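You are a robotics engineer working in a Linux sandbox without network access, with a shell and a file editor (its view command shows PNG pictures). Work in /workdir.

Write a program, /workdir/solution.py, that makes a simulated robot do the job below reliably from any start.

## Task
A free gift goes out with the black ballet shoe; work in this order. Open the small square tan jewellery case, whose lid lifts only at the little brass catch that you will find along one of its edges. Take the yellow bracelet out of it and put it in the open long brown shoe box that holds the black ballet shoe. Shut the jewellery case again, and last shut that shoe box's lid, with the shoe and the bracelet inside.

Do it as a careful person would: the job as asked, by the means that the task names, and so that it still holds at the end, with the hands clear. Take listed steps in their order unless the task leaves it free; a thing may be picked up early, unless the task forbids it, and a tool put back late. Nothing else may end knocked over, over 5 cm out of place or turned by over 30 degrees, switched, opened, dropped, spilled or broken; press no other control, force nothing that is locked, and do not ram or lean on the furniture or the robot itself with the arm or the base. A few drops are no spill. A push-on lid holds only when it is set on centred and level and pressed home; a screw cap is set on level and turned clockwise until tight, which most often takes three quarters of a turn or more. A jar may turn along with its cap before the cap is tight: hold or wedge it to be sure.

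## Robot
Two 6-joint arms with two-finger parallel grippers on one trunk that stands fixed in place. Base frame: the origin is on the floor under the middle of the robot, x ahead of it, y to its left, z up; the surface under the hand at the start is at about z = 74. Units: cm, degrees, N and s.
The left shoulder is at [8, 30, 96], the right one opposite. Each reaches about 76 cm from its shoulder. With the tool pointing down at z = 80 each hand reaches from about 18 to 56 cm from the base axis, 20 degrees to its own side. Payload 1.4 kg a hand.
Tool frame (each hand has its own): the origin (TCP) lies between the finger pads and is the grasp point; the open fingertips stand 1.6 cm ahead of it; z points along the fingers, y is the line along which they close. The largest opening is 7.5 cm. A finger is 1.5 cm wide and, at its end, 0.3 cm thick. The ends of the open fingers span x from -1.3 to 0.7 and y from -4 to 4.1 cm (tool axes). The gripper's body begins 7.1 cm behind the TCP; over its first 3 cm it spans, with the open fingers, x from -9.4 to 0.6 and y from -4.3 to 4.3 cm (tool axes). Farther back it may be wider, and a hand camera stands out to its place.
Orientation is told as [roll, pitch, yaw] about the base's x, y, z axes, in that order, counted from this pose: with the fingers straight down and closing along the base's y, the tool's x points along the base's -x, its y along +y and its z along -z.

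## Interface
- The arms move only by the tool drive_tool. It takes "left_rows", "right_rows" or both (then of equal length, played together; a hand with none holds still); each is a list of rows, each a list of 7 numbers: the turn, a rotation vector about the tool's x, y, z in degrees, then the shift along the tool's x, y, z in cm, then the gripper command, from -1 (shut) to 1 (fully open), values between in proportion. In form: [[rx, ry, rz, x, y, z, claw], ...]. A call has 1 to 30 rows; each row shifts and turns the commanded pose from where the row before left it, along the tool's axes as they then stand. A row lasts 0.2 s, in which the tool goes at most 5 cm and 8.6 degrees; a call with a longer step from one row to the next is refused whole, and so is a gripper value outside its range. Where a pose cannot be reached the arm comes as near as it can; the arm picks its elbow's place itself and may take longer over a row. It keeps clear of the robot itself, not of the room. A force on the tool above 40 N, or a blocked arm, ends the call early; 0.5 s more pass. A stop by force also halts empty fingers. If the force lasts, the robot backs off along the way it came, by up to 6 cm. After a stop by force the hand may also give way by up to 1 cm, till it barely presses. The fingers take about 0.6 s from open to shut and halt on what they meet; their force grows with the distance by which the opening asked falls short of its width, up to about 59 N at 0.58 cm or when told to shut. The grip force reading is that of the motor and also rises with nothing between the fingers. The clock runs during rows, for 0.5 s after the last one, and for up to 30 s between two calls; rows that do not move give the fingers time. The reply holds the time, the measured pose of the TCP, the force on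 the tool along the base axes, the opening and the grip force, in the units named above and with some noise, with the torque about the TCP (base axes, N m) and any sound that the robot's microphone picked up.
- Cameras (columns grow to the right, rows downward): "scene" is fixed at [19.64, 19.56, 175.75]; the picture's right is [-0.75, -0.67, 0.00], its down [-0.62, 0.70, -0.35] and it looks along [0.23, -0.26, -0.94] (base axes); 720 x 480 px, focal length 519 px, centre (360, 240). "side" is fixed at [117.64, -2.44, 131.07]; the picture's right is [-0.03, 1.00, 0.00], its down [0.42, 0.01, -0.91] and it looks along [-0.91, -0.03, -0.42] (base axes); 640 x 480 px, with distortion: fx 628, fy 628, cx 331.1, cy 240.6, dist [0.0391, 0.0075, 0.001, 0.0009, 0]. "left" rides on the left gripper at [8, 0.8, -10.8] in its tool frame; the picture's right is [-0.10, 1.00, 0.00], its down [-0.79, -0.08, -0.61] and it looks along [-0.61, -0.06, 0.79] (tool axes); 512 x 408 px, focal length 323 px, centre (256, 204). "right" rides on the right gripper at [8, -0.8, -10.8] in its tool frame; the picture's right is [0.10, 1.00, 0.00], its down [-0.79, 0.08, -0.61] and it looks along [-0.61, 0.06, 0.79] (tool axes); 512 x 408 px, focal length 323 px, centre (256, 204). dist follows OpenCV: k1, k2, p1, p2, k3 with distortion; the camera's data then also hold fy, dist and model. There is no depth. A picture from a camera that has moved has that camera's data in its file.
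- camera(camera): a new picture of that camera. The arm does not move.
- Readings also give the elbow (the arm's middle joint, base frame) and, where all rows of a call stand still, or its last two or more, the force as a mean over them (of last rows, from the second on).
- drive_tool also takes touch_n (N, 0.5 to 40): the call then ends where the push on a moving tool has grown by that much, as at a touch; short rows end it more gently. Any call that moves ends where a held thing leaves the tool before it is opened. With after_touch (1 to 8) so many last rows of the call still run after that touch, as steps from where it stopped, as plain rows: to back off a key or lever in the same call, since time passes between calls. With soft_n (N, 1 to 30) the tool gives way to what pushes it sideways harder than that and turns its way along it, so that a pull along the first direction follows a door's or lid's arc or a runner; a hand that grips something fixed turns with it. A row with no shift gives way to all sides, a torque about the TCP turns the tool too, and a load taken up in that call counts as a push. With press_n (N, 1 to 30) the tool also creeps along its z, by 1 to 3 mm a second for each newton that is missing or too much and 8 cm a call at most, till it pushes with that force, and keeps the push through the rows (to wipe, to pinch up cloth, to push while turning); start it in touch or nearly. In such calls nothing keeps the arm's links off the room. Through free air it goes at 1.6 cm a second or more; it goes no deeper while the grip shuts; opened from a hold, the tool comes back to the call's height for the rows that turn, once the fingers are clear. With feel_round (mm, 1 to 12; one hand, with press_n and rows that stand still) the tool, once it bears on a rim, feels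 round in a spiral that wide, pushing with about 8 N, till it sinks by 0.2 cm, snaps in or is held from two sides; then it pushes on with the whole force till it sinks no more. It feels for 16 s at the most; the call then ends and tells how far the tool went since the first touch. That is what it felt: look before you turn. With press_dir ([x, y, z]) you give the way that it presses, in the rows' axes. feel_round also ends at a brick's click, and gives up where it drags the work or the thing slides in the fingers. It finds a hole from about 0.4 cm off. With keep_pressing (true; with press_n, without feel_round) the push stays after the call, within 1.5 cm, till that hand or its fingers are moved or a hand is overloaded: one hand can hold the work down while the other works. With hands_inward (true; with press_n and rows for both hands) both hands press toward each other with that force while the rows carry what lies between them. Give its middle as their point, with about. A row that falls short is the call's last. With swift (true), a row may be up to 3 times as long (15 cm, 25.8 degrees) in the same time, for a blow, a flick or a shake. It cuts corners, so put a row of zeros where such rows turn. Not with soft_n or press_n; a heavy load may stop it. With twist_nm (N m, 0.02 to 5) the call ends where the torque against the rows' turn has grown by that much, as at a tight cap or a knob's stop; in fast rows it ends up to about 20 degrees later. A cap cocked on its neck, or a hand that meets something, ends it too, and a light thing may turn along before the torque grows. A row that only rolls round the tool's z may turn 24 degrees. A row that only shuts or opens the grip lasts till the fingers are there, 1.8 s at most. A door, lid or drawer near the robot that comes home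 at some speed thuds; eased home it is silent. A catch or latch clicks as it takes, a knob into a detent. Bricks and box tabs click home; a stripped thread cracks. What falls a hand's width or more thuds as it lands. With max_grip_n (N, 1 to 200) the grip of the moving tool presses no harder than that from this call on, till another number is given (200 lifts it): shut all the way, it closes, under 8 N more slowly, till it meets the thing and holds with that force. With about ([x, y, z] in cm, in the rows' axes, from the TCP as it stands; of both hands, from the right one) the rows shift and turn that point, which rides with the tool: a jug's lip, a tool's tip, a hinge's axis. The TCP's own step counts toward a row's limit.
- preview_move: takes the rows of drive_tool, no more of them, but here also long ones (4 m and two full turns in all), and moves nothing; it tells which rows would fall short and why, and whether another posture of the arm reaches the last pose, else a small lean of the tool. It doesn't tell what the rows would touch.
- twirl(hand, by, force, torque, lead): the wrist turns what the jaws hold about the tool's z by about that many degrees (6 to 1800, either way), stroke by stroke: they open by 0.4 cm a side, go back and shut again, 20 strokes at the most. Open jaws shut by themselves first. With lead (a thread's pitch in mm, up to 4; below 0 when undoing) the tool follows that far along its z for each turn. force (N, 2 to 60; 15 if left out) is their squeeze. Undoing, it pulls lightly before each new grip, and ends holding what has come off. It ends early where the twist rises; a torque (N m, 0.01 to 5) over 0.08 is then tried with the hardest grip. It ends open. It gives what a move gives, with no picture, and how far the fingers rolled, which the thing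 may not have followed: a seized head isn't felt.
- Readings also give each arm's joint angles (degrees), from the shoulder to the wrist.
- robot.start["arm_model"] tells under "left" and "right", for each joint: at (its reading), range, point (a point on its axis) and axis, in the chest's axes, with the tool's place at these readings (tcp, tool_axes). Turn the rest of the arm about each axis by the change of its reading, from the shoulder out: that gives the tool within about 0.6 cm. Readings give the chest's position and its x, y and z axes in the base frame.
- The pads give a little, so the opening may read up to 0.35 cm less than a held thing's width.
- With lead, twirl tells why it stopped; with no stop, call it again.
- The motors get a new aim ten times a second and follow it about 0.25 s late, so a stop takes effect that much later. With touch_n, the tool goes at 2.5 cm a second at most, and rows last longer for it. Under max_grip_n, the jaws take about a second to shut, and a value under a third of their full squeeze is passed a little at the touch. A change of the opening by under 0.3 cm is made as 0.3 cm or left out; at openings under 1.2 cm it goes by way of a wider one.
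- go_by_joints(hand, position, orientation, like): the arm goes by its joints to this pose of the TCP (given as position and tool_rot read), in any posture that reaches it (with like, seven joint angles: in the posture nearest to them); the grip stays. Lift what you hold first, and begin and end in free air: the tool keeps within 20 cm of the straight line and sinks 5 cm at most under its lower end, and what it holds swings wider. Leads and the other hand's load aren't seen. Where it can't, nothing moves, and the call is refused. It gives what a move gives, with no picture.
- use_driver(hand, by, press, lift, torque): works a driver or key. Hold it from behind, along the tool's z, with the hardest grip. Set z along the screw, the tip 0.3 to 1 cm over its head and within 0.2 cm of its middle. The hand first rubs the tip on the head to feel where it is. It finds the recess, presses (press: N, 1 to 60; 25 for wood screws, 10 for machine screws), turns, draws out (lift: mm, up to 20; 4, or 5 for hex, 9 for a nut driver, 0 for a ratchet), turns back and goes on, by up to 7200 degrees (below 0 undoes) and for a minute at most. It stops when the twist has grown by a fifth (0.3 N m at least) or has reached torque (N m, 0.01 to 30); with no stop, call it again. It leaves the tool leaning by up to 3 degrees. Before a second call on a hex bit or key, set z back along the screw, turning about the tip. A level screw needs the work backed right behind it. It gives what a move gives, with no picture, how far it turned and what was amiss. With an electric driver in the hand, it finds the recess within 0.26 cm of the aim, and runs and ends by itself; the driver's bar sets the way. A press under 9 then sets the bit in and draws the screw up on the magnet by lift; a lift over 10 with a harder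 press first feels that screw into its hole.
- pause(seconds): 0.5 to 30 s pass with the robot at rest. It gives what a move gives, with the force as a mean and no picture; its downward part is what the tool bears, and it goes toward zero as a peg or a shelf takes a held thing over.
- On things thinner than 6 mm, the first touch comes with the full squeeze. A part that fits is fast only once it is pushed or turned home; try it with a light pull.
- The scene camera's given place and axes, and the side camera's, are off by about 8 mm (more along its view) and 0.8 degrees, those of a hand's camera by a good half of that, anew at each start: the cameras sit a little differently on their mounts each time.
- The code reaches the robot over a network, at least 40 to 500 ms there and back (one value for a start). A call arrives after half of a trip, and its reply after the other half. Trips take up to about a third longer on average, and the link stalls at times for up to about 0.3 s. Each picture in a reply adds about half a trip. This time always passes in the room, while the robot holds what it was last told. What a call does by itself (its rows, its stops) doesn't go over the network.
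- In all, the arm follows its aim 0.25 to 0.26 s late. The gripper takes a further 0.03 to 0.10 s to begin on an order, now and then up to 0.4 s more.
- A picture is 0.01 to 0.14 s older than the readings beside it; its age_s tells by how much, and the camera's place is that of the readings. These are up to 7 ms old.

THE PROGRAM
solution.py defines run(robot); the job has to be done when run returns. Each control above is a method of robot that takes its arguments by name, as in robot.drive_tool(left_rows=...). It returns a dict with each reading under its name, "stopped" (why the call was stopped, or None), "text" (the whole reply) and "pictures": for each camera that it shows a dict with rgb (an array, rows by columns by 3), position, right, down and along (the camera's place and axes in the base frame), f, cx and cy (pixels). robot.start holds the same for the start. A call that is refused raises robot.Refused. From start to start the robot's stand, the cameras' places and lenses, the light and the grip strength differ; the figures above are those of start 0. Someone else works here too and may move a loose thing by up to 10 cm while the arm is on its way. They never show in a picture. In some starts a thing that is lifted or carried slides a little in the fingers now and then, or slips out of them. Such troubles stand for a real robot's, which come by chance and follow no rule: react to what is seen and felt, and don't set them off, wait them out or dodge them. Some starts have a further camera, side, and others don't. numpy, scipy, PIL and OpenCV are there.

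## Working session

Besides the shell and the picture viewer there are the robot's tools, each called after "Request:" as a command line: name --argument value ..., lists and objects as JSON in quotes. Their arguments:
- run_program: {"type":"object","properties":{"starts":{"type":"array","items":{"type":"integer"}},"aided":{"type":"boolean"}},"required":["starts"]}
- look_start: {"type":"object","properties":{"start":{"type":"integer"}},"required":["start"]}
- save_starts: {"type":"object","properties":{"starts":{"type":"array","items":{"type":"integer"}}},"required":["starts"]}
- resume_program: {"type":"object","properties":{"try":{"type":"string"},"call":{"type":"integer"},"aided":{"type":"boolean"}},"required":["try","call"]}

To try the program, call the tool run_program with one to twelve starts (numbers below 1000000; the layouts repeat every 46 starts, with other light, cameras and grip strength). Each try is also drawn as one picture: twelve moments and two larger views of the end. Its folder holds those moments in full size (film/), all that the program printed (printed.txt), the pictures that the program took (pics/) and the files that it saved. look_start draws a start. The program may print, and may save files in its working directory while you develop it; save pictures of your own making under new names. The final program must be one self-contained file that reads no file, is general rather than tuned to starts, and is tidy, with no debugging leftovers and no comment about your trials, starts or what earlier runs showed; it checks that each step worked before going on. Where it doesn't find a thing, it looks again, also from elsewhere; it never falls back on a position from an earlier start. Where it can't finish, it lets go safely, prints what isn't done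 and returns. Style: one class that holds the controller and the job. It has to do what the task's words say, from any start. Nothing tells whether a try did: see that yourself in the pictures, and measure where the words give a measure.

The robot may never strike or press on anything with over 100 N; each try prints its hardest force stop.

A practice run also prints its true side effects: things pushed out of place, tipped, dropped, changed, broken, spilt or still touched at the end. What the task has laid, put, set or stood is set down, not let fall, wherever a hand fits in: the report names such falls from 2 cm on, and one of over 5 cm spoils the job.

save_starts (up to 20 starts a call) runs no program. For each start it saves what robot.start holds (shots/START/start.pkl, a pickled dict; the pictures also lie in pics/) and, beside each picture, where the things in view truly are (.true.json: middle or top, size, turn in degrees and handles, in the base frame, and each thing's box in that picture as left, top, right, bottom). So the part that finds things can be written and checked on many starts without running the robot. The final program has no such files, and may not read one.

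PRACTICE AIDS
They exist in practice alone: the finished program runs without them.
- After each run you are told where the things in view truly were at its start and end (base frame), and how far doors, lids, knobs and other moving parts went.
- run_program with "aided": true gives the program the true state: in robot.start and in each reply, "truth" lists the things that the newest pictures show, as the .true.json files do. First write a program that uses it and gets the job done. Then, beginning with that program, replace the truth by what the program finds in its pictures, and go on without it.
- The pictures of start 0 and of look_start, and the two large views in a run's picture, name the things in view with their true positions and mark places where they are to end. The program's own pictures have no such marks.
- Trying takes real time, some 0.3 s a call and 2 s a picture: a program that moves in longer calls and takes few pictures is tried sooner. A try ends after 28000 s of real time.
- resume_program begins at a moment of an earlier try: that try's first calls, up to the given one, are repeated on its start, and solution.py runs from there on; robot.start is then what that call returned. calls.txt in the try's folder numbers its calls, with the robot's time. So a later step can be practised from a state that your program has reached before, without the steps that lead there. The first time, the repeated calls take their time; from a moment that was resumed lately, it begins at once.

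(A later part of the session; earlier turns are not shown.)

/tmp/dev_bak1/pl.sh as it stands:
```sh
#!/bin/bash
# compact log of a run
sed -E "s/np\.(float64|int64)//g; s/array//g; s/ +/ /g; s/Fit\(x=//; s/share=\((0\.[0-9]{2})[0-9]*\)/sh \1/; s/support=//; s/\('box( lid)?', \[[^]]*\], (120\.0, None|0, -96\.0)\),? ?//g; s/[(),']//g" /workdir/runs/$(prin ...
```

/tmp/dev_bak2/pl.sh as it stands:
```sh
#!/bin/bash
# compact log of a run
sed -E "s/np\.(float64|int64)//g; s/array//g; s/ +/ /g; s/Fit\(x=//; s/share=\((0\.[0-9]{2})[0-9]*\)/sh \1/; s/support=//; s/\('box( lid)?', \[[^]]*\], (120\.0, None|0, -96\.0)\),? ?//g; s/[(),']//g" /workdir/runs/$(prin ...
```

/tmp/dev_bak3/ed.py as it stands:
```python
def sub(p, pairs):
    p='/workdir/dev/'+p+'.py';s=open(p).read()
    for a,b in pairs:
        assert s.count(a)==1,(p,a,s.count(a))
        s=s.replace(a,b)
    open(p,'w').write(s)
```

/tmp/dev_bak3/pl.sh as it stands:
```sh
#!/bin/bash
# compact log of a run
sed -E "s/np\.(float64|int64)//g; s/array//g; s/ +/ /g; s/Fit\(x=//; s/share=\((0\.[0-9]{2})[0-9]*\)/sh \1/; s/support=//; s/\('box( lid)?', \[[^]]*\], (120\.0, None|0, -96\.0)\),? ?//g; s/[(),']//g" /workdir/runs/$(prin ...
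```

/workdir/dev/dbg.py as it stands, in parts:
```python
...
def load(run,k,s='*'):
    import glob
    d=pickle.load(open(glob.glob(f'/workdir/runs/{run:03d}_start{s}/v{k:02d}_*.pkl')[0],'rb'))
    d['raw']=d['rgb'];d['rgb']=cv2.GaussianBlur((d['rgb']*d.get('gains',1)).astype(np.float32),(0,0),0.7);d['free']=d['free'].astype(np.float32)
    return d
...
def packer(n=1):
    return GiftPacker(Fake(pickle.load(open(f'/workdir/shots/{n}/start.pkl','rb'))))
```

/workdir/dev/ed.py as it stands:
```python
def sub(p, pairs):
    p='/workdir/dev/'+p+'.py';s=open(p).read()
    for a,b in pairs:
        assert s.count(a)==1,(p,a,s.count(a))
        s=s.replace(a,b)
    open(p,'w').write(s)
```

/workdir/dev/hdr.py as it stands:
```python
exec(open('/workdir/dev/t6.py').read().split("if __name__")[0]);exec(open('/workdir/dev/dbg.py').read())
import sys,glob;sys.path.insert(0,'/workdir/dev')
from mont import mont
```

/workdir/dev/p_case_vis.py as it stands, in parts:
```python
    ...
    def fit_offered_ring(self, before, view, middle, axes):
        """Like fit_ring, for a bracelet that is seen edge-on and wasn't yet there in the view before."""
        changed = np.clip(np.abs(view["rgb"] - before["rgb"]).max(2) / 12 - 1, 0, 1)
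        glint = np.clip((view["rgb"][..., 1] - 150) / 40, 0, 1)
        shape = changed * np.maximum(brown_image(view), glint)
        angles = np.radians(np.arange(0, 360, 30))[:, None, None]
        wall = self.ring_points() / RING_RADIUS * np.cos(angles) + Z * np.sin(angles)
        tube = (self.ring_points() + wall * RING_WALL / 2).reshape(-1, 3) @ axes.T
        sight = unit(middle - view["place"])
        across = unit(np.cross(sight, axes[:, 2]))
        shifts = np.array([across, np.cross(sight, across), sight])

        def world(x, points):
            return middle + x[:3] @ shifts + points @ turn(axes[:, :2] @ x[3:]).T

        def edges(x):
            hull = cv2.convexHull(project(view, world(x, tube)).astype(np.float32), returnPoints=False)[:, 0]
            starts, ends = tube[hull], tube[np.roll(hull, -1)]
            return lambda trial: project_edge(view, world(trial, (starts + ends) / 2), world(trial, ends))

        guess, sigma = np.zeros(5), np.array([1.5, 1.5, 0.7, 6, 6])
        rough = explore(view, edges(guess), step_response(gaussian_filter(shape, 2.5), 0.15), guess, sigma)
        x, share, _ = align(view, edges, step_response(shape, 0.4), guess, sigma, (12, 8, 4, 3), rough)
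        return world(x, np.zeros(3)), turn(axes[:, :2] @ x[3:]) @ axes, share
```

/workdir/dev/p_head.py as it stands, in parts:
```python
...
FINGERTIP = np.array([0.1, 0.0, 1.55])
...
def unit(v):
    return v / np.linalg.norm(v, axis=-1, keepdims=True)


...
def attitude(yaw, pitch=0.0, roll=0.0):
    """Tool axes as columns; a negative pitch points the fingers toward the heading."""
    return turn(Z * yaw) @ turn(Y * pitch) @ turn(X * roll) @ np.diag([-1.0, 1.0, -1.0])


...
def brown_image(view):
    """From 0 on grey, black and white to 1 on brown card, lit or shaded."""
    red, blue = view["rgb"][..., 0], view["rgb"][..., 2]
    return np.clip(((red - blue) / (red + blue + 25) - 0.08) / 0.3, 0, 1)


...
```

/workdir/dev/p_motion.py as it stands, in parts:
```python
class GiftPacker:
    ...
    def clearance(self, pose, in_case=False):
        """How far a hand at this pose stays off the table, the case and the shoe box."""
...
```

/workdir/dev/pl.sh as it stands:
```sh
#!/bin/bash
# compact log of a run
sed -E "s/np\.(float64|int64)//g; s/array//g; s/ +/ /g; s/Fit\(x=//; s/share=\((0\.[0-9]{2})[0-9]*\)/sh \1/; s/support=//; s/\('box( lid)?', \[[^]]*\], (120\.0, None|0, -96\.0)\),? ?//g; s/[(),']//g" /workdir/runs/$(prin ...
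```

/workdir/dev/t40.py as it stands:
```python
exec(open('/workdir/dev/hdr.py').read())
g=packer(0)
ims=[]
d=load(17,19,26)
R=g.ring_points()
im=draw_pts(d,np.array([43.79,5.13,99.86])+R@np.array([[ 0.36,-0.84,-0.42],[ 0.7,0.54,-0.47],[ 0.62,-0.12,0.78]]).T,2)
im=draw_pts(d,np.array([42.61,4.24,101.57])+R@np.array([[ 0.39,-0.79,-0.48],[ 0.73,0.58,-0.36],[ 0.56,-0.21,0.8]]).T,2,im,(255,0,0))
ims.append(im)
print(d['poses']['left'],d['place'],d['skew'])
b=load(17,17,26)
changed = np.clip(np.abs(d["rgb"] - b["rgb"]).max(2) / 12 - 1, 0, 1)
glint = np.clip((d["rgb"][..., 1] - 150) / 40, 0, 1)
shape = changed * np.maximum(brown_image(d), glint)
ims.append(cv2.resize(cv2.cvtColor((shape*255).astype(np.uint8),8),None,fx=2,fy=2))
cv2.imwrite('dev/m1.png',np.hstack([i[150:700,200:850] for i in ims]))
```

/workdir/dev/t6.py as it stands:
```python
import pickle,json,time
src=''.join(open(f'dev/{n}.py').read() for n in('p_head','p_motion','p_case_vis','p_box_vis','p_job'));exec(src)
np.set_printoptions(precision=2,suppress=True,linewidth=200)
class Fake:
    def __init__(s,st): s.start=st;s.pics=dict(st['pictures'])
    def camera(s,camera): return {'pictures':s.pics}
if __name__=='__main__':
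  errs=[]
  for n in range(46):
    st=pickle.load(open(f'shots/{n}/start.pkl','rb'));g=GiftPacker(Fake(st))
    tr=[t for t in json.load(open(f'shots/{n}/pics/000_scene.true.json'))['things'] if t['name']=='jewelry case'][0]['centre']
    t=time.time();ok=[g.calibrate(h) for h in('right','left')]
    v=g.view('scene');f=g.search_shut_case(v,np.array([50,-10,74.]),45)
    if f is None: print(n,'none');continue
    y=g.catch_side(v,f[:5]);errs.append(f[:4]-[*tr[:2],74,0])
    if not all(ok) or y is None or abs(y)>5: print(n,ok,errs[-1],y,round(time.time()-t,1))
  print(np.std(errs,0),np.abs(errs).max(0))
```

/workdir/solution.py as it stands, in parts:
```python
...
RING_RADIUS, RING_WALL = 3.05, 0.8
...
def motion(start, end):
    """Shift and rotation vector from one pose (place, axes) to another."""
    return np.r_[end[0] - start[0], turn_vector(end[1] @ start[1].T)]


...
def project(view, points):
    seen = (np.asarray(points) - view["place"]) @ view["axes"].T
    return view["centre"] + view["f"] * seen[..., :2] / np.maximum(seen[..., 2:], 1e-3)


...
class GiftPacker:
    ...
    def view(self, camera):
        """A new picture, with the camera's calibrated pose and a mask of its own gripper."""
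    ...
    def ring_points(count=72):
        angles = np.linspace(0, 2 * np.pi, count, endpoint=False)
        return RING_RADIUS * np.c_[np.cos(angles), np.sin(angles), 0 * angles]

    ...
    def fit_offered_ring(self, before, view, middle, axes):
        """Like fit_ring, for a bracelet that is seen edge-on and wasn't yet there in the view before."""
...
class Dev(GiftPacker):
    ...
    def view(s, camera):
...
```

View /workdir/dev/m1.png

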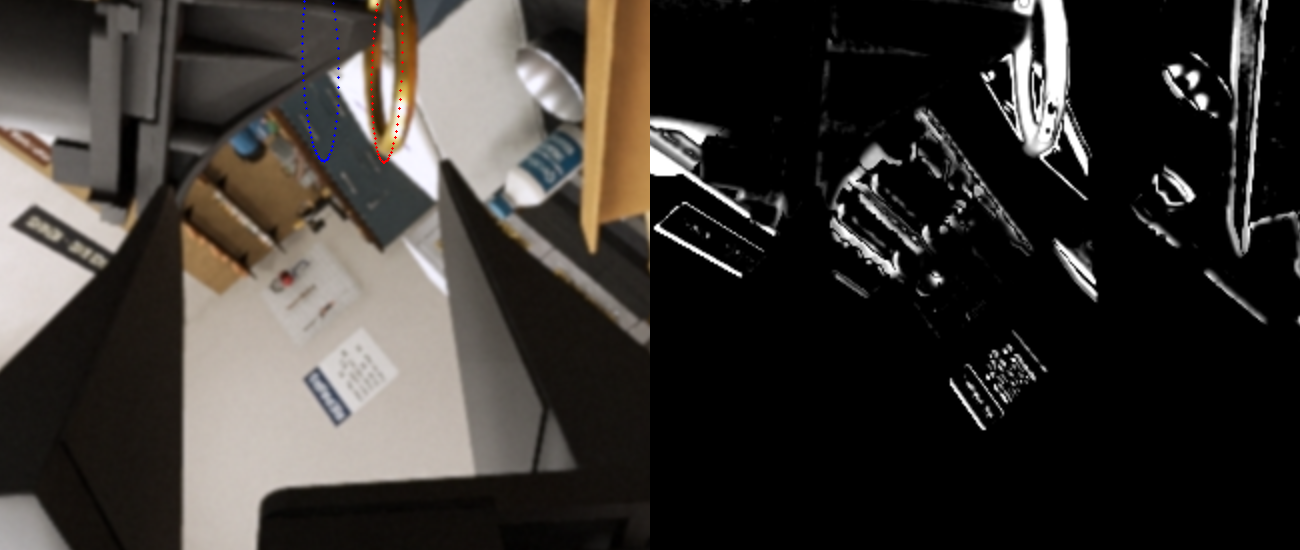

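```bash
cd /workdir; sed -i 's/i\[150:700,200:850\]/i[0:400,400:850]/' dev/t40.py; python3 dev/t40.py >/dev/null
```

```text
(no output)
```

View /workdir/dev/m1.png

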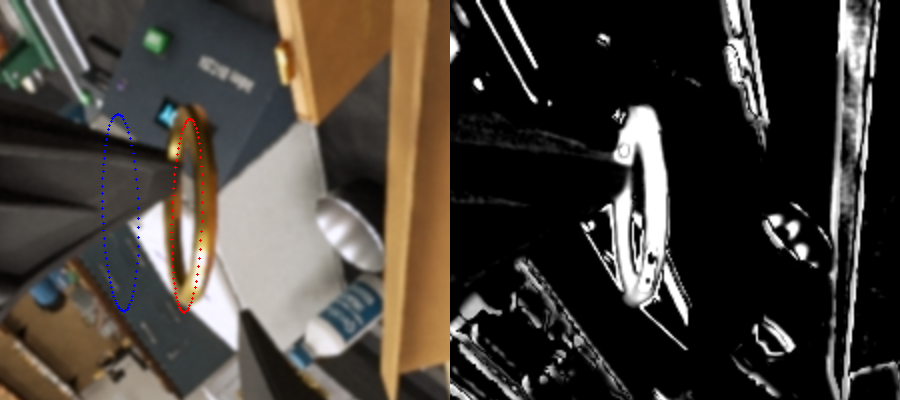

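```bash
cd /workdir; cat > dev/t41.py <<'E'
exec(open('/workdir/dev/hdr.py').read())
import re
g=packer(0)
def ld(f):
    d=pickle.load(open(f,'rb'));d['rgb']=cv2.GaussianBlur((d['rgb']*d['gains']).astype(np.float32),(0,0),0.7);d['free']=d['free'].astype(np.float32);return d
data=[]
for run in sorted(glob.glob('/workdir/runs/01[4-9]_start*')):
    L=open(run+'/log.txt').read().split('\n')
    for i,l in enumerate(L):
        if 'fit_offered_ring' not in l: continue
        ks=[int(re.search(r'VIEW (\d+)',x)[1]) for x in L[:i] if x.startswith(' VIEW')][-3:]
        mh=[x for x in L[:i] if '-> measure_held' in x][-1]
        v=np.array(re.findall(r'-?\d+\.\d*',mh),float)
        b,d=ld(f'{run}/v{ks[0]:02d}_left.pkl'),ld(f'{run}/v{ks[2]:02d}_left.pkl')
        place,tool=d['poses']['right']
        for x in (b,d): x['rgb']=x['rgb'].astype(np.float16)
        data.append((run[14:]+f':{ks[2]}',b,d,place+tool@v[:3],tool@v[3:12].reshape(3,3)))
pickle.dump(data,open('/tmp/offer2.pkl','wb'));print(len(data))
E
python3 dev/t41.py
cd dev; python3 - <<'E'
from ed import sub
sub('p_case_vis',[('''        changed = np.clip(np.abs(view["rgb"] - before["rgb"]).max(2) / 12 - 1, 0, 1)
''','''        sway = np.ones((5, 5), np.uint8)
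        change = np.maximum(view["rgb"] - cv2.dilate(before["rgb"], sway), cv2.erode(before["rgb"], sway) - view["rgb"])
        changed = np.clip(change.max(2) / 12 - 1, 0, 1)
''')])
E
cd ..; cat > dev/t42.py <<'E'
exec(open('/workdir/dev/hdr.py').read())
g=packer(0)
old={};exec(open('/workdir/solution.py').read().split('import pickle, sys')[0],old)
go=old['GiftPacker'](g.robot)
ims=[];names=[]
for name,b,d,m,A in pickle.load(open('/tmp/offer2.pkl','rb')):
    for x in (b,d): x['rgb']=x['rgb'].astype(np.float32)
    u,_,vt=np.linalg.svd(A);A=u@vt
    tool=d['poses']['left'][1]
    o=go.fit_offered_ring(b,d,m,A);n=g.fit_offered_ring(b,d,m,A)
    print(name,'mv',motion(b['poses']['left'],d['poses']['left']).round(1)[3:],'old',(o[0]-m)@tool,round(o[2],2),'new',(n[0]-m)@tool,round(n[2],2))
    an=np.radians(np.arange(0,360,30))[:,None,None];wall=g.ring_points()/RING_RADIUS*np.cos(an)+Z*np.sin(an)
    tube=(g.ring_points()+wall*RING_WALL/2).reshape(-1,3)
    im=d['rgb'][:,:,::-1].clip(0,255).astype(np.uint8).copy();im=cv2.resize(im,None,fx=2,fy=2)
    cv2.polylines(im,[cv2.convexHull(((project(d,n[0]+tube@n[1].T)+.5)*2).astype(np.int32))],True,(0,255,0))
    c=int(project(d,n[0])[0]*2);c=np.clip(c,60,960)
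    ims.append(im[:400,c-60:c+60].copy())
while len(ims)%12: ims.append(0*ims[0])
cv2.imwrite('dev/m1.png',np.vstack([np.hstack(ims[i:i+12]) for i in range(0,len(ims),12)]))
E
python3 dev/t42.py | sed 's/_start/:/'
```

```text
27
014:13:18 mv [0. 0. 0.] old [-0.64 -1.4  -0.79] 0.85 new [-1.17 -1.59  0.02] 0.83
014:18:18 mv [ 0.  -0.   0.1] old [0.18 1.17 0.72] 0.9 new [0.15 1.17 0.84] 0.82
014:19:18 mv [0. 0. 0.] old [-1.04  0.24  0.18] 0.79 new [-1.21  0.26  0.36] 0.75
014:8:18 mv [0. 0. 0.] old [-1.32  0.71  0.16] 0.9 new [-1.44  0.72  0.36] 0.83
015:20:24 mv [0. 0. 0.] old [-1.33  0.33 -0.58] 0.79 new [-1.36  0.36 -0.46] 0.85
015:22:18 mv [-0.   0.1 -0. ] old [ 0.92 -0.72  0.63] 0.14 new [ 2.62 -1.56  0.75] 0.2
015:23:18 mv [0. 0. 0.] old [-0.3   0.21  0.19] 0.77 new [-0.31  0.21  0.38] 0.8
015:24:18 mv [0.1 0.  0. ] old [-0.98  0.56  0.18] 0.9 new [-1.19  0.55  0.51] 0.85
015:25:18 mv [ 0.  -0.1  0. ] old [-0.63  1.6   1.04] 0.87 new [-0.61  1.61  1.05] 0.77
016:100:19 mv [0.1 0.  0.1] old [-1.02  0.69 -0.23] 0.88 new [-1.13  0.71  0.18] 0.94
016:101:18 mv [0. 0. 0.] old [-0.16  0.04  0.11] 0.85 new [-0.43  0.09  0.75] 0.95
016:102:18 mv [-0.   0.1  0.1] old [0.62 1.24 1.26] 0.77 new [0.36 1.19 1.62] 0.79
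016:103:18 mv [0.1 0.  0. ] old [-0.08  0.93  0.28] 0.83 new [-0.38  0.93  0.79] 0.81
016:104:18 mv [-0.1 -0.1  0. ] old [-0.71 -0.63 -1.11] 0.82 new [-0.82 -0.71 -0.54] 0.79
016:105:18 mv [0.1 0.  0.1] old [-1.   -1.21 -0.64] 0.88 new [-1.14 -1.25 -0.37] 0.87
016:106:18 mv [0. 0. 0.] old [0.65 1.18 0.89] 0.89 new [0.59 1.19 0.99] 0.82
016:107:18 mv [0. 0. 0.] old [-0.37  0.96  0.91] 0.69 new [-0.36  0.97  0.91] 0.75
016:108:18 mv [0. 0. 0.] old [-1.12 -0.07  0.41] 0.86 new [-1.1  -0.06  0.33] 0.8
016:109:18 mv [-0.   0.1  0. ] old [0.43 1.51 0.42] 0.69 new [0.26 1.53 1.27] 0.81
017:21:35 mv [0. 0. 0.] old [-0.81 -1.17 -1.02] 0.9 new [-0.92 -1.31 -0.83] 0.71
017:22:19 mv [0.1 0.1 0. ] old [-0.34  2.86 -0.1 ] 0.27 new [ 0.54 -3.42 -0.06] 0.21
017:22:52 mv [0. 0. 0.] old [-0.85  1.49  1.15] 0.85 new [-0.84  1.5   1.14] 0.85
017:23:19 mv [0. 0. 0.] old [ 0.11 -0.15  0.01] 0.89 new [-0.1  -0.12  1.19] 0.74
017:23:36 mv [-0.   0.1 -0. ] old [ 2.64 -0.04  1.62] 0.4 new [2.57 0.02 1.77] 0.33
017:23:53 mv [-0.   0.1 -0. ] old [-0.13 -0.31  0.04] 0.85 new [-0.21 -0.32  0.34] 0.79
017:26:19 mv [-0.2 -0.3 -0. ] old [-0.71  2.31  1.5 ] 0.71 new [-0.44  2.19  0.36] 0.57
017:26:37 mv [0. 0. 0.] old [-0.35  2.25  1.81] 0.73 new [-0.2   2.24  0.23] 0.6
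```

View /workdir/dev/m1.png

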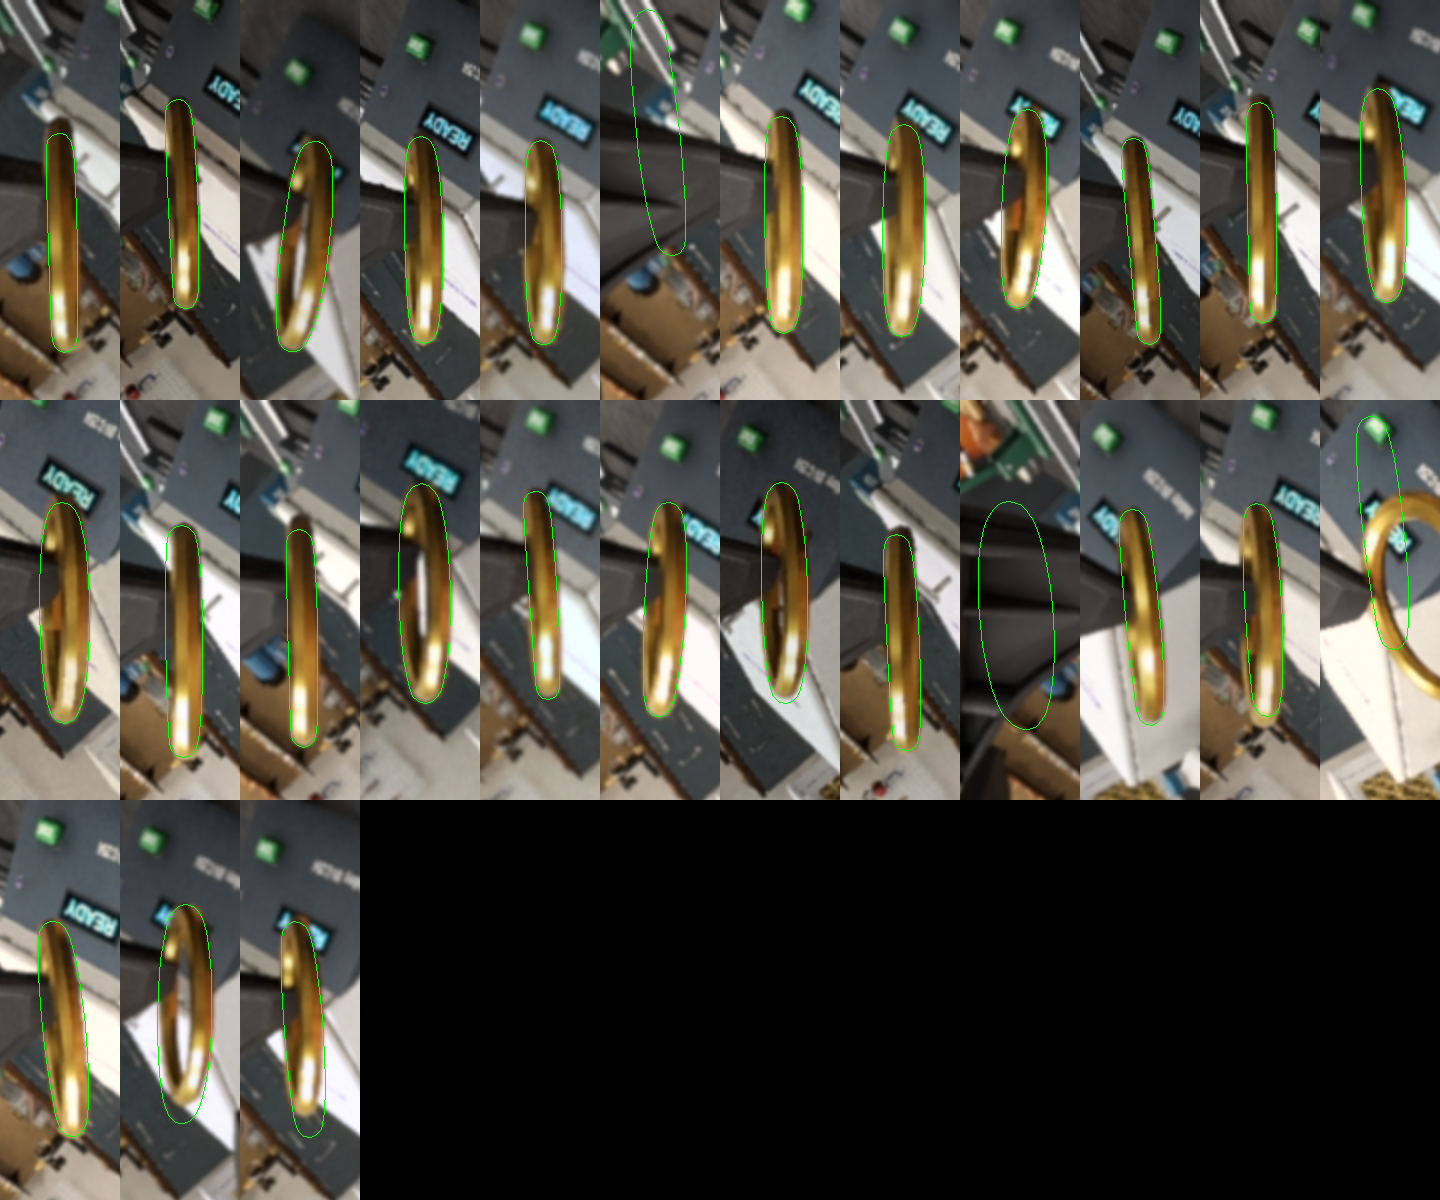

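```bash
cd /workdir; cat > dev/t43.py <<'E'
exec(open('/workdir/dev/hdr.py').read())
import sys
def variant(sway,sig,extra=()):
    s=src.replace('np.ones((5, 5), np.uint8)',f'np.ones(({sway}, {sway}), np.uint8)').replace('[1.5, 1.5, 0.7, 6, 6]',sig)
    for a,b in extra: assert a in s; s=s.replace(a,b)
    e={};exec(s,e);return e['GiftPacker'](packer(0).robot)
V=[variant(1,'[1.5, 1.5, 2, 6, 6]'),variant(3,'[1.5, 1.5, 2, 6, 6]'),variant(3,'[1.5, 1.5, 2, 8, 8]',[('changed * np.maximum(brown_image(view), glint)','changed * np.maximum(np.clip(2*brown_image(view),0,1), glint)')])]
g=V[0]
rows=[[] for _ in V]
for name,b,d,m,A in pickle.load(open('/tmp/offer2.pkl','rb')):
    if name[:3]=='015' and name[9:11]=='22' or name in('017_start22:19','017_start23:36'): continue
    for x in (b,d): x['rgb']=x['rgb'].astype(np.float32)
    u,_,vt=np.linalg.svd(A);A=u@vt
    sight=unit(m-d['place']);o=[]
    for k,v in enumerate(V):
        n=v.fit_offered_ring(b,d,m,A);o+=[(n[0]-m)@sight,n[2]]
        an=np.radians(np.arange(0,360,30))[:,None,None];wall=g.ring_points()/RING_RADIUS*np.cos(an)+Z*np.sin(an)
        tube=(g.ring_points()+wall*RING_WALL/2).reshape(-1,3)
        im=d['rgb'][:,:,::-1].clip(0,255).astype(np.uint8).copy();im=cv2.resize(im,None,fx=2,fy=2)
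        cv2.polylines(im,[cv2.convexHull(((project(d,n[0]+tube@n[1].T)+.5)*2).astype(np.int32))],True,(0,255,0))
        c=np.clip((project(d,n[0])*2).astype(int),[32,140],900)
        rows[k].append(im[c[1]-140:c[1]+140,c[0]-32:c[0]+32].copy())
    print(name,np.array(o))
cv2.imwrite('dev/m1.png',np.vstack([np.hstack(r) for r in rows]))
E
python3 dev/t43.py | sed 's/_start/:/'
```

```text
014:13:18 [-0.57  0.85 -0.15  0.79 -0.51  0.83]
014:18:18 [0.71 0.9  0.64 0.9  0.44 0.92]
014:19:18 [0.59 0.8  3.18 0.75 1.14 0.79]
014:8:18 [0.66 0.89 0.77 0.86 0.31 0.86]
015:20:24 [-0.19  0.85 -0.06  0.87 -0.19  0.8 ]
015:23:18 [0.32 0.77 0.49 0.82 0.12 0.86]
015:24:18 [0.55 0.9  0.79 0.87 0.62 0.89]
015:25:18 [1.37 0.85 1.36 0.82 1.   0.85]
016:100:19 [0.19 0.85 0.68 0.97 0.33 0.99]
016:101:18 [0.29 0.86 0.95 0.94 0.35 0.88]
016:102:18 [1.47 0.83 1.62 0.79 1.31 0.8 ]
016:103:18 [0.27 0.85 0.69 0.87 0.46 0.87]
016:104:18 [-0.89  0.78 -0.39  0.83 -0.54  0.86]
016:105:18 [-0.49  0.83 -0.6   0.91 -0.87  0.86]
016:106:18 [0.62 0.89 0.68 0.87 0.57 0.87]
016:107:18 [1.64 0.75 1.52 0.76 1.02 0.8 ]
016:108:18 [0.84 0.85 0.78 0.81 0.48 0.82]
016:109:18 [0.25 0.69 0.7  0.8  0.91 0.77]
017:21:35 [-0.79  0.87  0.37  0.85 -0.73  0.87]
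017:22:52 [2.06 0.85 2.48 0.82 1.81 0.92]
017:23:19 [-0.    0.88  0.08  0.88 -0.02  0.87]
017:23:53 [0.12 0.85 0.3  0.79 0.14 0.88]
017:26:19 [2.21 0.77 2.24 0.81 2.17 0.82]
017:26:37 [2.87 0.81 2.83 0.77 2.44 0.8 ]
```

View /workdir/dev/m1.png

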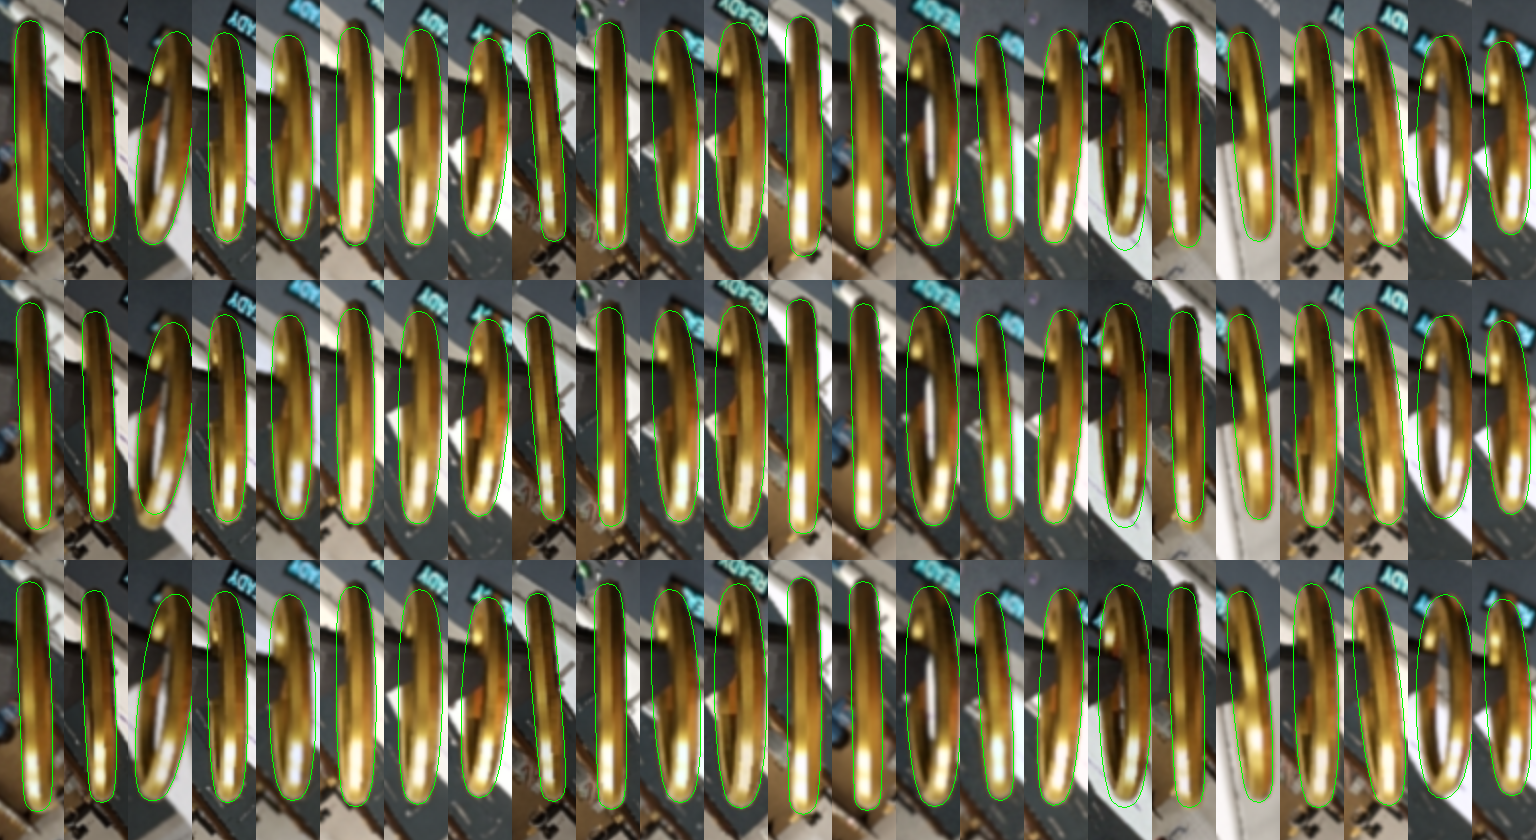

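```bash
cd /workdir/dev; python3 - <<'E'
from ed import sub
sub('p_case_vis',[('np.ones((5, 5), np.uint8)','np.ones((3, 3), np.uint8)'),('[1.5, 1.5, 0.7, 6, 6]','[1.5, 1.5, 2, 8, 8]'),
('changed * np.maximum(brown_image(view), glint)','changed * np.clip(2 * brown_image(view), glint, 1)')])
E
cd ..; cat > dev/t44.py <<'E'
exec(open('/workdir/dev/hdr.py').read())
g=packer(0)
for name,b,d,m,A in pickle.load(open('/tmp/offer2.pkl','rb')):
    for x in (b,d): x['rgb']=x['rgb'].astype(np.float32)
    u,_,vt=np.linalg.svd(A);A=u@vt
    sight=unit(m-d['place']);o=[]
    for k in range(8):
        n=g.fit_offered_ring(b,d,m,A);o+=[[(n[0]-m)@sight,n[2]]]
    o=np.array(o)
    if np.ptp(o[:,0])>0.5: print(name,o.T)
E
python3 dev/t44.py; dev/pl.sh 17 23 | awk '/== pick_bracelet/{n++} n==2{print}' | sed -E 's/case lid \[[^]]*\] [0-9.]+ None//; s/ case \[[^]]*\].*//; s/\[\[.*\]\]//' | grep -v fit_case | cut -c1-150 | head -56
```

```text
014_start19:18 [[1.09 1.09 1.09 1.15 1.09 1.09 0.51 1.13]
 [0.8  0.8  0.8  0.79 0.8  0.8  0.81 0.81]]
015_start22:18 [[ 1.68 -1.57  1.52  1.49  1.5  -1.56 -1.57  1.67]
 [ 0.27  0.21  0.3   0.31  0.31  0.24  0.2   0.29]]
017_start23:36 [[4.77 1.44 0.17 4.77 4.77 4.75 4.75 1.58]
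 [0.43 0.36 0.31 0.43 0.43 0.43 0.43 0.35]]
== pick_bracelet
 -> choose 30 40
 #91 t150.7 r [41.8 -4.7 86.8] err [-0.1 -0.1 0. ] 0.3 F [ 4. 3. -1.] w 5.12 0.1 
 #92 arrive r x1 [41.94 -4.48 86.84] err [0.01 0.09 0.1 ] w 5.12
 VIEW 30 #93 right [ bracelet [49.2 3.3 74.4] 180 -90.0
 -> search_ring [49.65 4.35 74.4 ]
 -> fit_ring [49.16 3.86 74.91]  0.9027777777777778
 #96 arrive r x3 [45.86 -1.57 80.91] err [-0.13 -0.08 -0.22] w 5.12
 VIEW 31 #97 right [ bracelet [49.2 3.3 74.4] 180 -90.0
 -> search_ring [49.31 3.86 74.91]
 -> fit_ring [49.2  3.66 75.1 ]  0.9027777777777778
 #98 arrive r x1 [47.7 -0.53 78.65] err [-0.28 0.04 0.02] w 5.12
 VIEW 32 #99 right [ bracelet [49.2 3.3 74.4] 180 -90.0
 -> search_ring [49.02 3.48 75.1 ]
 -> fit_ring [49.2  3.59 75.09]  0.9104477611940298
 #101 arrive r x2 [48.12 -0.57 78.36] err [-0.03 -0.03 -0.04] w 2.15
 #102 arrive r x1 [49.02 -0.16 77.13] err [-0.02 -0.13 -0.04] w 2.15
 #103 t160.9 r [50. 0.6 76.5] err [0.2 0.2 0.3] 0.8 F [-8. -5. 2.] w 2.15 0.1 
 #104 t162.8 PRESS r [51.1 1.3 76.3] err [ 1.1 0.7 -0.2] 3.1 F [-6. -3. 3.] w 2.15 0.0 
 #105 t165.5 r [51. 1.3 76.1] err [-0.1 -0. -0.2] 0.5 F [-1. -2. 5.] w 0.86 34.3 
 #106 t167.7 r [46.2 -1.8 78.2] err [-0.9 -0.7 -1.6] 3.6 F [ 5. 2. -3.] w 0.82 32.3 
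 #107 t169.4 r [41.5 -4.3 87.5] err [-0.1 0. 0.1] 0.3 F [ 6. 3. -1.] w 0.82 32.8 
== hand_over
 VIEW 33 #108 right [ bracelet [40.6 -1.9 85.6] 179 -106.0 box lid [46.2 6.6 90.6] 119.1 None
 -> fit_ring [40.51 -1.39 86.29]  0.746031746031746
 -> measure_held [0.34 3.01 1.34] 
 -> choose 5 -45 30
 #109 t173.7 l [ 37.6 4.5 106. ] err [-0.1 -0.1 -0. ] 0.4 F [ 3. -1. 1.] w 6.01 0.0 
 VIEW 34 #110 left [ bracelet [40.6 -1.9 85.5] 179 -106.0 box lid [46.2 6.6 90.6] 119.1 None
 #111 t176.2 r [ 42.9 -6.4 102.3] err [ 0. -0. 0.1] 0.4 F [ 4. 2. -0.] w 0.73 25.9 
 VIEW 35 #112 right [ bracelet [42.2 -2.9 99.6] 165 -112.0 box lid [46.2 6.6 90.6] 119.1 None box [46.2 16.4 79.1] 0 -95.0
 -> fit_ring [ 42.08 -3.1  102.4 ]  0.26229508196721313
 -> measure_held [0.34 3.01 1.34] 
 VIEW 36 #113 left [ bracelet [42.2 -2.9 99.6] 165 -112.0 box lid [46.2 6.6 90.6] 119.1 None box [46.2 16.4 79.1] 0 -95.0
 -> fit_offered_ring [ 40.34 -5.47 101.35]  0.38095238095238093
Trouble: the left hand doesnt see the bracelet
== back_off
== park
 #114 t178.1 l [ 35.7 8.6 108.1] err [ 0.3 -0. 0.2] 0.5 F [ 2. -2. 1.] w 6.01 0.1 
 #115 t179.4 r [ 39.9 -9.1 105.4] err [-0.1 0.1 -0. ] 0.1 F [4. 3. 3.] w 0.73 25.3 
 #116 t182.9 l [ 29.8 32. 107.9] err [-0.2 -0. -0.1] 0.2 F [-3. -1. -5.] w 6.01 0.1 
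 #117 t186.1 r [ 29.9 -32.1 108.2] err [-0.1 -0.1 0.2] 0.4 F [ 0. 1. -2.] w 0.69 51.0 
== move_bracelet
== lay_down
 -> choose 15
 #118 t188.8 r [ 48.8 -36.1 90.5] err [-0.1 0.1 -0.2] 0.4 F [-4. 2. 0.] w 0.69 51.5 
 #119 t194.4 PRESS r [ 49.5 -36.2 83.2] err [ 0.7 -0.1 -7.3] 1.0 F [-0. 0. 1.] w 0.69 51.5 
 #120 t200.1 PRESS r [ 49.7 -36.2 79.3] err [ 0.2 0. -3.9] 0.3 F [-1. -0. 5.] w 0.69 51.1 
 TEXT [stopped in row 10 right hand: the held thing left the tool; the commanded pose is now the measured one]
 #121 t202.7 PRESS r [ 49.8 -36.2 78.1] err [ 0. -0. -1.2] 0.3 F [ 1. -1. -0.] w 0.0 45.7 stopped in row 10 right hand: the held thing left the tool; 
Trouble: stopped in row 10 right hand: the held thing left the tool; the commanded pose is now the measured one
== back_off
== park
 #122 t204.9 r [ 44.3 -36.1 96.9] err [-0.1 0.1 -0.1] 0.2 F [-1. 1. -3.] w 0.0 45.8 
 #123 t207.2 r [ 30.1 -32.1 108.3] err [ 0.1 -0.1 0.3] 0.7 F [ 2. -2. 4.] w 0.0 46.3 
== move_bracelet
```

```bash
cd /workdir; dev/pl.sh 17 21 | awk '/== pick_bracelet/{n++} n>=2{print}' | sed -E 's/case lid \[[^]]*\] [0-9.]+ None//; s/\[\[.*\]\]//' | grep -v -E "fit_case|calibrate|track_|fit_box|== " | cut -c1-150 | head -50
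```

```text
 -> choose -50 10
 #67 t113.4 r [ 44.3 -18.9 90.7] err [-0. -0.1 -0. ] 0.3 F [6. 0. 1.] w 5.0 0.0 
 #68 arrive r x1 [ 44.24 -18.83 90.59] err [-0.04 -0.06 -0.09] w 5.0
 VIEW 22 #69 right [ bracelet [48.2 -18.5 74.9] 180 -153.0 case [48.6 -17.6 75.4] 0 2.0 ]
 -> search_ring [ 48.5 -18.98 74.77]
 -> fit_ring [ 48.66 -19.14 74.74]  0.8472222222222222
 #70 arrive r x1 [ 45.44 -19.84 82.84] err [0.01 0.2 0.06] w 5.0
 VIEW 23 #71 right [ bracelet [48.2 -18.5 74.9] 180 -153.0 case [48.6 -17.6 75.4] 0 2.0 ]
 -> search_ring [ 48.36 -18.99 74.74]
 -> fit_ring [ 48.61 -19.14 74.56]  0.8194444444444444
 #72 arrive r x1 [ 45.87 -20.49 79.14] err [ 0.09 0.02 -0.01] w 5.0
 VIEW 24 #73 right [ bracelet [48.2 -18.5 74.9] 180 -153.0 case [48.6 -17.6 75.4] 0 2.0 ]
 -> search_ring [ 48.59 -18.72 74.56]
 -> fit_ring [ 48.68 -19.06 74.48]  0.8333333333333334
 #74 arrive r x1 [ 45.85 -20.55 78.74] err [-0.03 -0.08 -0.03] w 2.25
 #76 arrive r x2 [ 46.12 -20.64 77.12] err [ 0.06 0.04 -0.08] w 2.25
 #77 t120.7 r [ 46.3 -20.5 76.9] err [0.1 0.3 1. ] 0.9 F [-5. 0. 6.] w 2.25 0.1 
 #78 t122.5 PRESS r [ 46.3 -20.5 76.9] err [0. 0. 0.] 0.1 F [-3. 0. 6.] w 2.25 0.0 
 #79 t125.2 r [ 46.5 -20.8 76.7] err [ 0.2 -0.2 -0.2] 0.5 F [-3. 0. 5.] w 0.0 46.4 
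Trouble: the fingers missed the bracelet
 TEXT [left hand out of reach approached as far as the arm can: row 2 row 2: joint 4 at its end 1 is at the shoulder; short by 2.6 cm and 0.0 degrees]
 #80 t126.2 l [ 28. 17.5 107.1] err [ 0.4 -0.1 -2.5] 0.1 F [-2. 2. -3.] w 7.5 0.2 
 #81 t128.6 r [ 43.9 -18.3 96.1] err [ 0. -0.2 -0.9] 0.9 F [-2. -1. -2.] w 0.0 46.0 
 #82 t130.5 l [ 29.8 32. 108.1] err [-0.2 0. 0.1] 0.7 F [2. 0. 3.] w 7.5 0.1 
 #83 t133.9 r [ 30. -31.9 108.2] err [0. 0.1 0.2] 1.3 F [2. 1. 3.] w 0.0 46.4 
 -> choose 0 10 0
 #85 t141.4 r [ 48.5 -26. 91.7] err [-0.2 0.1 -0.4] 0.8 F [-2. -1. 0.] w 7.47 0.0 
 VIEW 25 #86 right [ bracelet [48.5 -18.3 74.9] 180 -154.0 case [48.6 -17.6 75.4] 0 2.0 ]
 VIEW 26 #87 right [ bracelet [48.5 -18.3 74.9] 180 -154.0 case [48.6 -17.6 75.4] 0 2.0 ]
 -> search_ring [ 48.87 -18.77 74.83]
 -> choose 0 10 0
 #88 t144.4 l [ 28.7 17.5 104.5] err [ 0.2 0.1 -0.2] 0.7 F [-4. 3. -5.] w 7.5 0.1 
 VIEW 27 #89 left [ bracelet [48.5 -18.3 74.9] 180 -154.0 case [48.6 -17.6 75.4] 0 2.0 ]
 VIEW 28 #90 left [ bracelet [48.5 -18.3 74.9] 180 -154.0 case [48.6 -17.6 75.4] 0 2.0 ]
 -> widest_gap [-8. 3.95 0.3 ]
 -> choose -50 15
 #92 t152.9 r [ 43.7 -17.5 90.4] err [-0.1 0.1 -0. ] 0.4 F [-1. -1. -0.] w 5.1 0.0 
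 #93 arrive r x1 [ 43.8 -17.53 90.37] err [-0.05 -0.01 -0.07] w 5.1
 VIEW 29 #94 right [ bracelet [48.5 -18.3 74.9] 180 -154.0 case [48.6 -17.6 75.4] 0 2.0 ]
 -> search_ring [ 48.82 -18.97 74.83]
 -> fit_ring [ 49.04 -19.17 74.71]  0.8611111111111112
 #95 arrive r x1 [ 45.39 -19.44 82.61] err [0.04 0.07 0.01] w 5.1
 VIEW 30 #96 right [ bracelet [48.5 -18.3 74.9] 180 -154.0 case [48.6 -17.6 75.4] 0 2.0 ]
 -> search_ring [ 48.74 -18.87 74.71]
 -> fit_ring [ 48.93 -18.98 74.55]  0.7916666666666666
 #97 arrive r x1 [ 45.78 -20. 79.11] err [-0.04 0.01 0.06] w 5.1
 VIEW 31 #98 right [ bracelet [48.5 -18.3 74.9] 180 -154.0 case [48.6 -17.6 75.4] 0 2.0 ]
 -> search_ring [ 48.9 -18.7 74.55]
 -> fit_ring [ 49.01 -19.  74.53]  0.7878787878787878
 #102 arrive r x4 [ 45.95 -20.11 78.8 ] err [ 0. -0.01 0.06] w 2.2
```

```bash
cd /workdir; dev/pl.sh 17 21 | awk '/== lift_by/{p=1} /== hand_over/{exit} p{print}' | sed -E 's/\[\[.*\]\]//' | grep -v -E "fit_case|calibrate|track_|fit_box|_ring" | cut -c1-150 | head -50
cat > dev/t45.py <<'E'
exec(open('/workdir/dev/hdr.py').read())
g=packer(1);g.case=np.array([48,-20,74,0,94.]);g.box=np.array([41.9,16.2,74,174,120.])
ring=np.array([48,-20,74.8])
for PICK_OPENING in (2.2,2.6,3.0):
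    out=[]
    for yaw,lean in((-40,15),(-50,10),(-40,25),(-50,15),(-30,15)):
        axes=attitude(yaw,-lean);tip=ring-axes[:,1]*RING_RADIUS-Z*RING_WALL/2
        out.append(g.clearance((tip-axes@FINGERTIP,axes),True))
    print(PICK_OPENING,np.array(out))
E
python3 dev/t45.py
```

```text
== lift_by_catch
 -> choose 0 0 55
 #9 t16.5 r [ 47.7 -29.3 84.8] err [-0. -0.2 -0. ] 0.4 F [-0. 1. 1.] w 5.0 0.1 
 #10 arrive r x1 [ 47.8 -28.69 81.33] err [ 0.08 -0.07 0.03] w 5.0
 VIEW 5 #11 right [case lid [48.0 -20.1 78.0] -0.0 None case [48.0 -20.0 75.4] 0 0.0 ]
 #12 arrive r x1 [ 47.69 -27.53 77.8 ] err [-0.15 0.04 -0.07] w 5.0
 VIEW 6 #13 right [case lid [48.0 -20.1 78.0] -0.0 None bracelet [48.0 -20.0 74.9] 0 -90.0 case [48.0 -20.0 75.4] 0 0.0 ]
 #15 arrive r x2 [ 48.35 -25.51 77.11] err [ 0.14 -0.03 0. ] w 5.0
 #16 t24.0 r [ 48.3 -25.4 77.1] err [-0.1 0.1 -0. ] 0.5 F [-3. 0. 1.] w 2.58 11.6 
 #17 t29.0 r [ 48.4 -20.2 86.4] err [ 0.1 -0.2 0.4] 1.0 F [-7. -4. -1.] w 2.55 11.0 
 #18 t30.5 r [ 48.4 -20.1 86.3] err [ 0. 0. -0.1] 0.3 F [-6. -3. -0.] w 4.95 0.1 
 #19 t31.5 r [ 48.4 -24.8 86. ] err [ 0. 0.2 -0.3] 0.8 F [ 9. 3. -1.] w 4.95 0.1 
== check_case
 -> choose 0 10 0
 #20 t33.2 r [ 48.1 -27.3 91.5] err [-0.1 0. -0. ] 0.3 F [10. 1. 2.] w 7.45 0.1 
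 VIEW 7 #21 right [case lid [48.3 -15.0 81.5] 51.0 None bracelet [48.3 -17.8 74.9] 0 -89.0 case [48.3 -17.7 75.4] 0 2.0 ]
== push_case_open
 -> choose 0 0
 #22 t36.4 r [ 48. -27.3 91.6] err [-0. 0.1 0.1] 0.1 F [4. 1. 2.] w 0.0 46.5 
 #23 t38.7 r [ 48.6 -25.7 86. ] err [-0. -0.1 -0.2] 0.6 F [-5. 3. 1.] w 0.0 45.6 
 #24 t39.7 r [ 48.9 -22.6 82.6] err [ 0.3 -0. 0.1] 0.4 F [ 2. -1. 1.] w 0.0 46.0 
 #25 t44.0 r [ 48.6 -13.4 85.1] err [-0.1 -0.2 -0. ] 0.5 F [ 5. -1. -0.] w 0.0 45.6 
 #26 t45.2 r [ 48.8 -18.2 88.4] err [0.1 0.3 0.3] 0.6 F [-5. 2. -2.] w 0.0 45.9 
== check_case
 -> choose 0 10 0
 #27 t47.7 r [ 48.6 -27.2 91.5] err [-0. -0.1 -0.2] 0.3 F [ 5. -0. -1.] w 7.47 0.0 
 VIEW 8 #28 right [case lid [48.1 -11.2 81.8] 93.8 None bracelet [48.3 -17.8 74.9] 0 -89.0 case [48.3 -17.7 75.4] 0 2.0 ]
== move_bracelet
== open_case
== check_case
 -> choose 0 10 0
 #29 t49.3 r [ 48.6 -26.4 91.8] err [ 0.1 0. -0.1] 0.4 F [10. 0. 2.] w 7.47 0.0 
 VIEW 9 #30 right [case lid [48.1 -11.2 81.8] 93.8 None bracelet [48.3 -17.8 74.9] 0 -89.0 case [48.3 -17.7 75.4] 0 2.0 ]
 VIEW 10 #31 right [case lid [48.1 -11.2 81.8] 93.8 None bracelet [48.3 -17.8 74.9] 0 -89.0 case [48.3 -17.7 75.4] 0 2.0 ]
== check_box
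 -> choose 0 10 0
 #32 t51.8 l [ 28.4 17.3 104.7] err [ 0.1 -0.1 -0.2] 0.8 F [-4. 0. -2.] w 7.5 0.0 
 VIEW 11 #33 left [case lid [48.1 -11.2 81.8] 93.8 None bracelet [48.3 -17.8 74.9] 0 -89.0 case [48.3 -17.7 75.4] 0 2.0 ]
 VIEW 12 #34 left [case lid [48.1 -11.2 81.8] 93.8 None bracelet [48.3 -17.8 74.9] 0 -89.0 case [48.3 -17.7 75.4] 0 2.0 ]
 -> widest_gap [-7.5 3.95 0.3 ]
== pick_bracelet
 -> choose -50 10
 #35 t59.5 r [ 44.7 -18.2 90.6] err [ 0. -0.1 -0. ] 0.2 F [10. 2. 1.] w 4.97 0.0 
 #36 arrive r x1 [ 44.68 -18.03 90.6 ] err [ 0.02 0.08 -0.02] w 4.97
 VIEW 13 #37 right [case lid [48.1 -11.2 81.8] 93.8 None bracelet [48.3 -17.8 74.9] 0 -89.0 case [48.3 -17.7 75.4] 0 2.0 ]
 #38 arrive r x1 [ 45.56 -19.49 82.77] err [ 0.01 -0.08 0.03] w 4.97
 VIEW 14 #39 right [case lid [48.1 -11.2 81.8] 93.8 None bracelet [48.3 -17.8 74.9] 0 -89.0 case [48.3 -17.7 75.4] 0 2.0 ]
 #40 arrive r x1 [ 45.93 -19.8 79.08] err [ 0.03 0.13 -0.06] w 4.97
 VIEW 15 #41 right [case lid [48.1 -11.2 81.8] 93.8 None bracelet [48.3 -17.8 74.9] 0 -89.0 case [48.3 -17.7 75.4] 0 2.0 ]
 #42 arrive r x1 [ 46. -19.87 78.74] err [ 0.05 -0.03 -0.07] w 2.17
2.2 [ 0.5   0.29  0.16 -0.56  0.32]
2.6 [ 0.36  0.15  0.03 -0.56  0.23]
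3.0 [ 0.27  0.03 -0.   -0.56  0.06]
```

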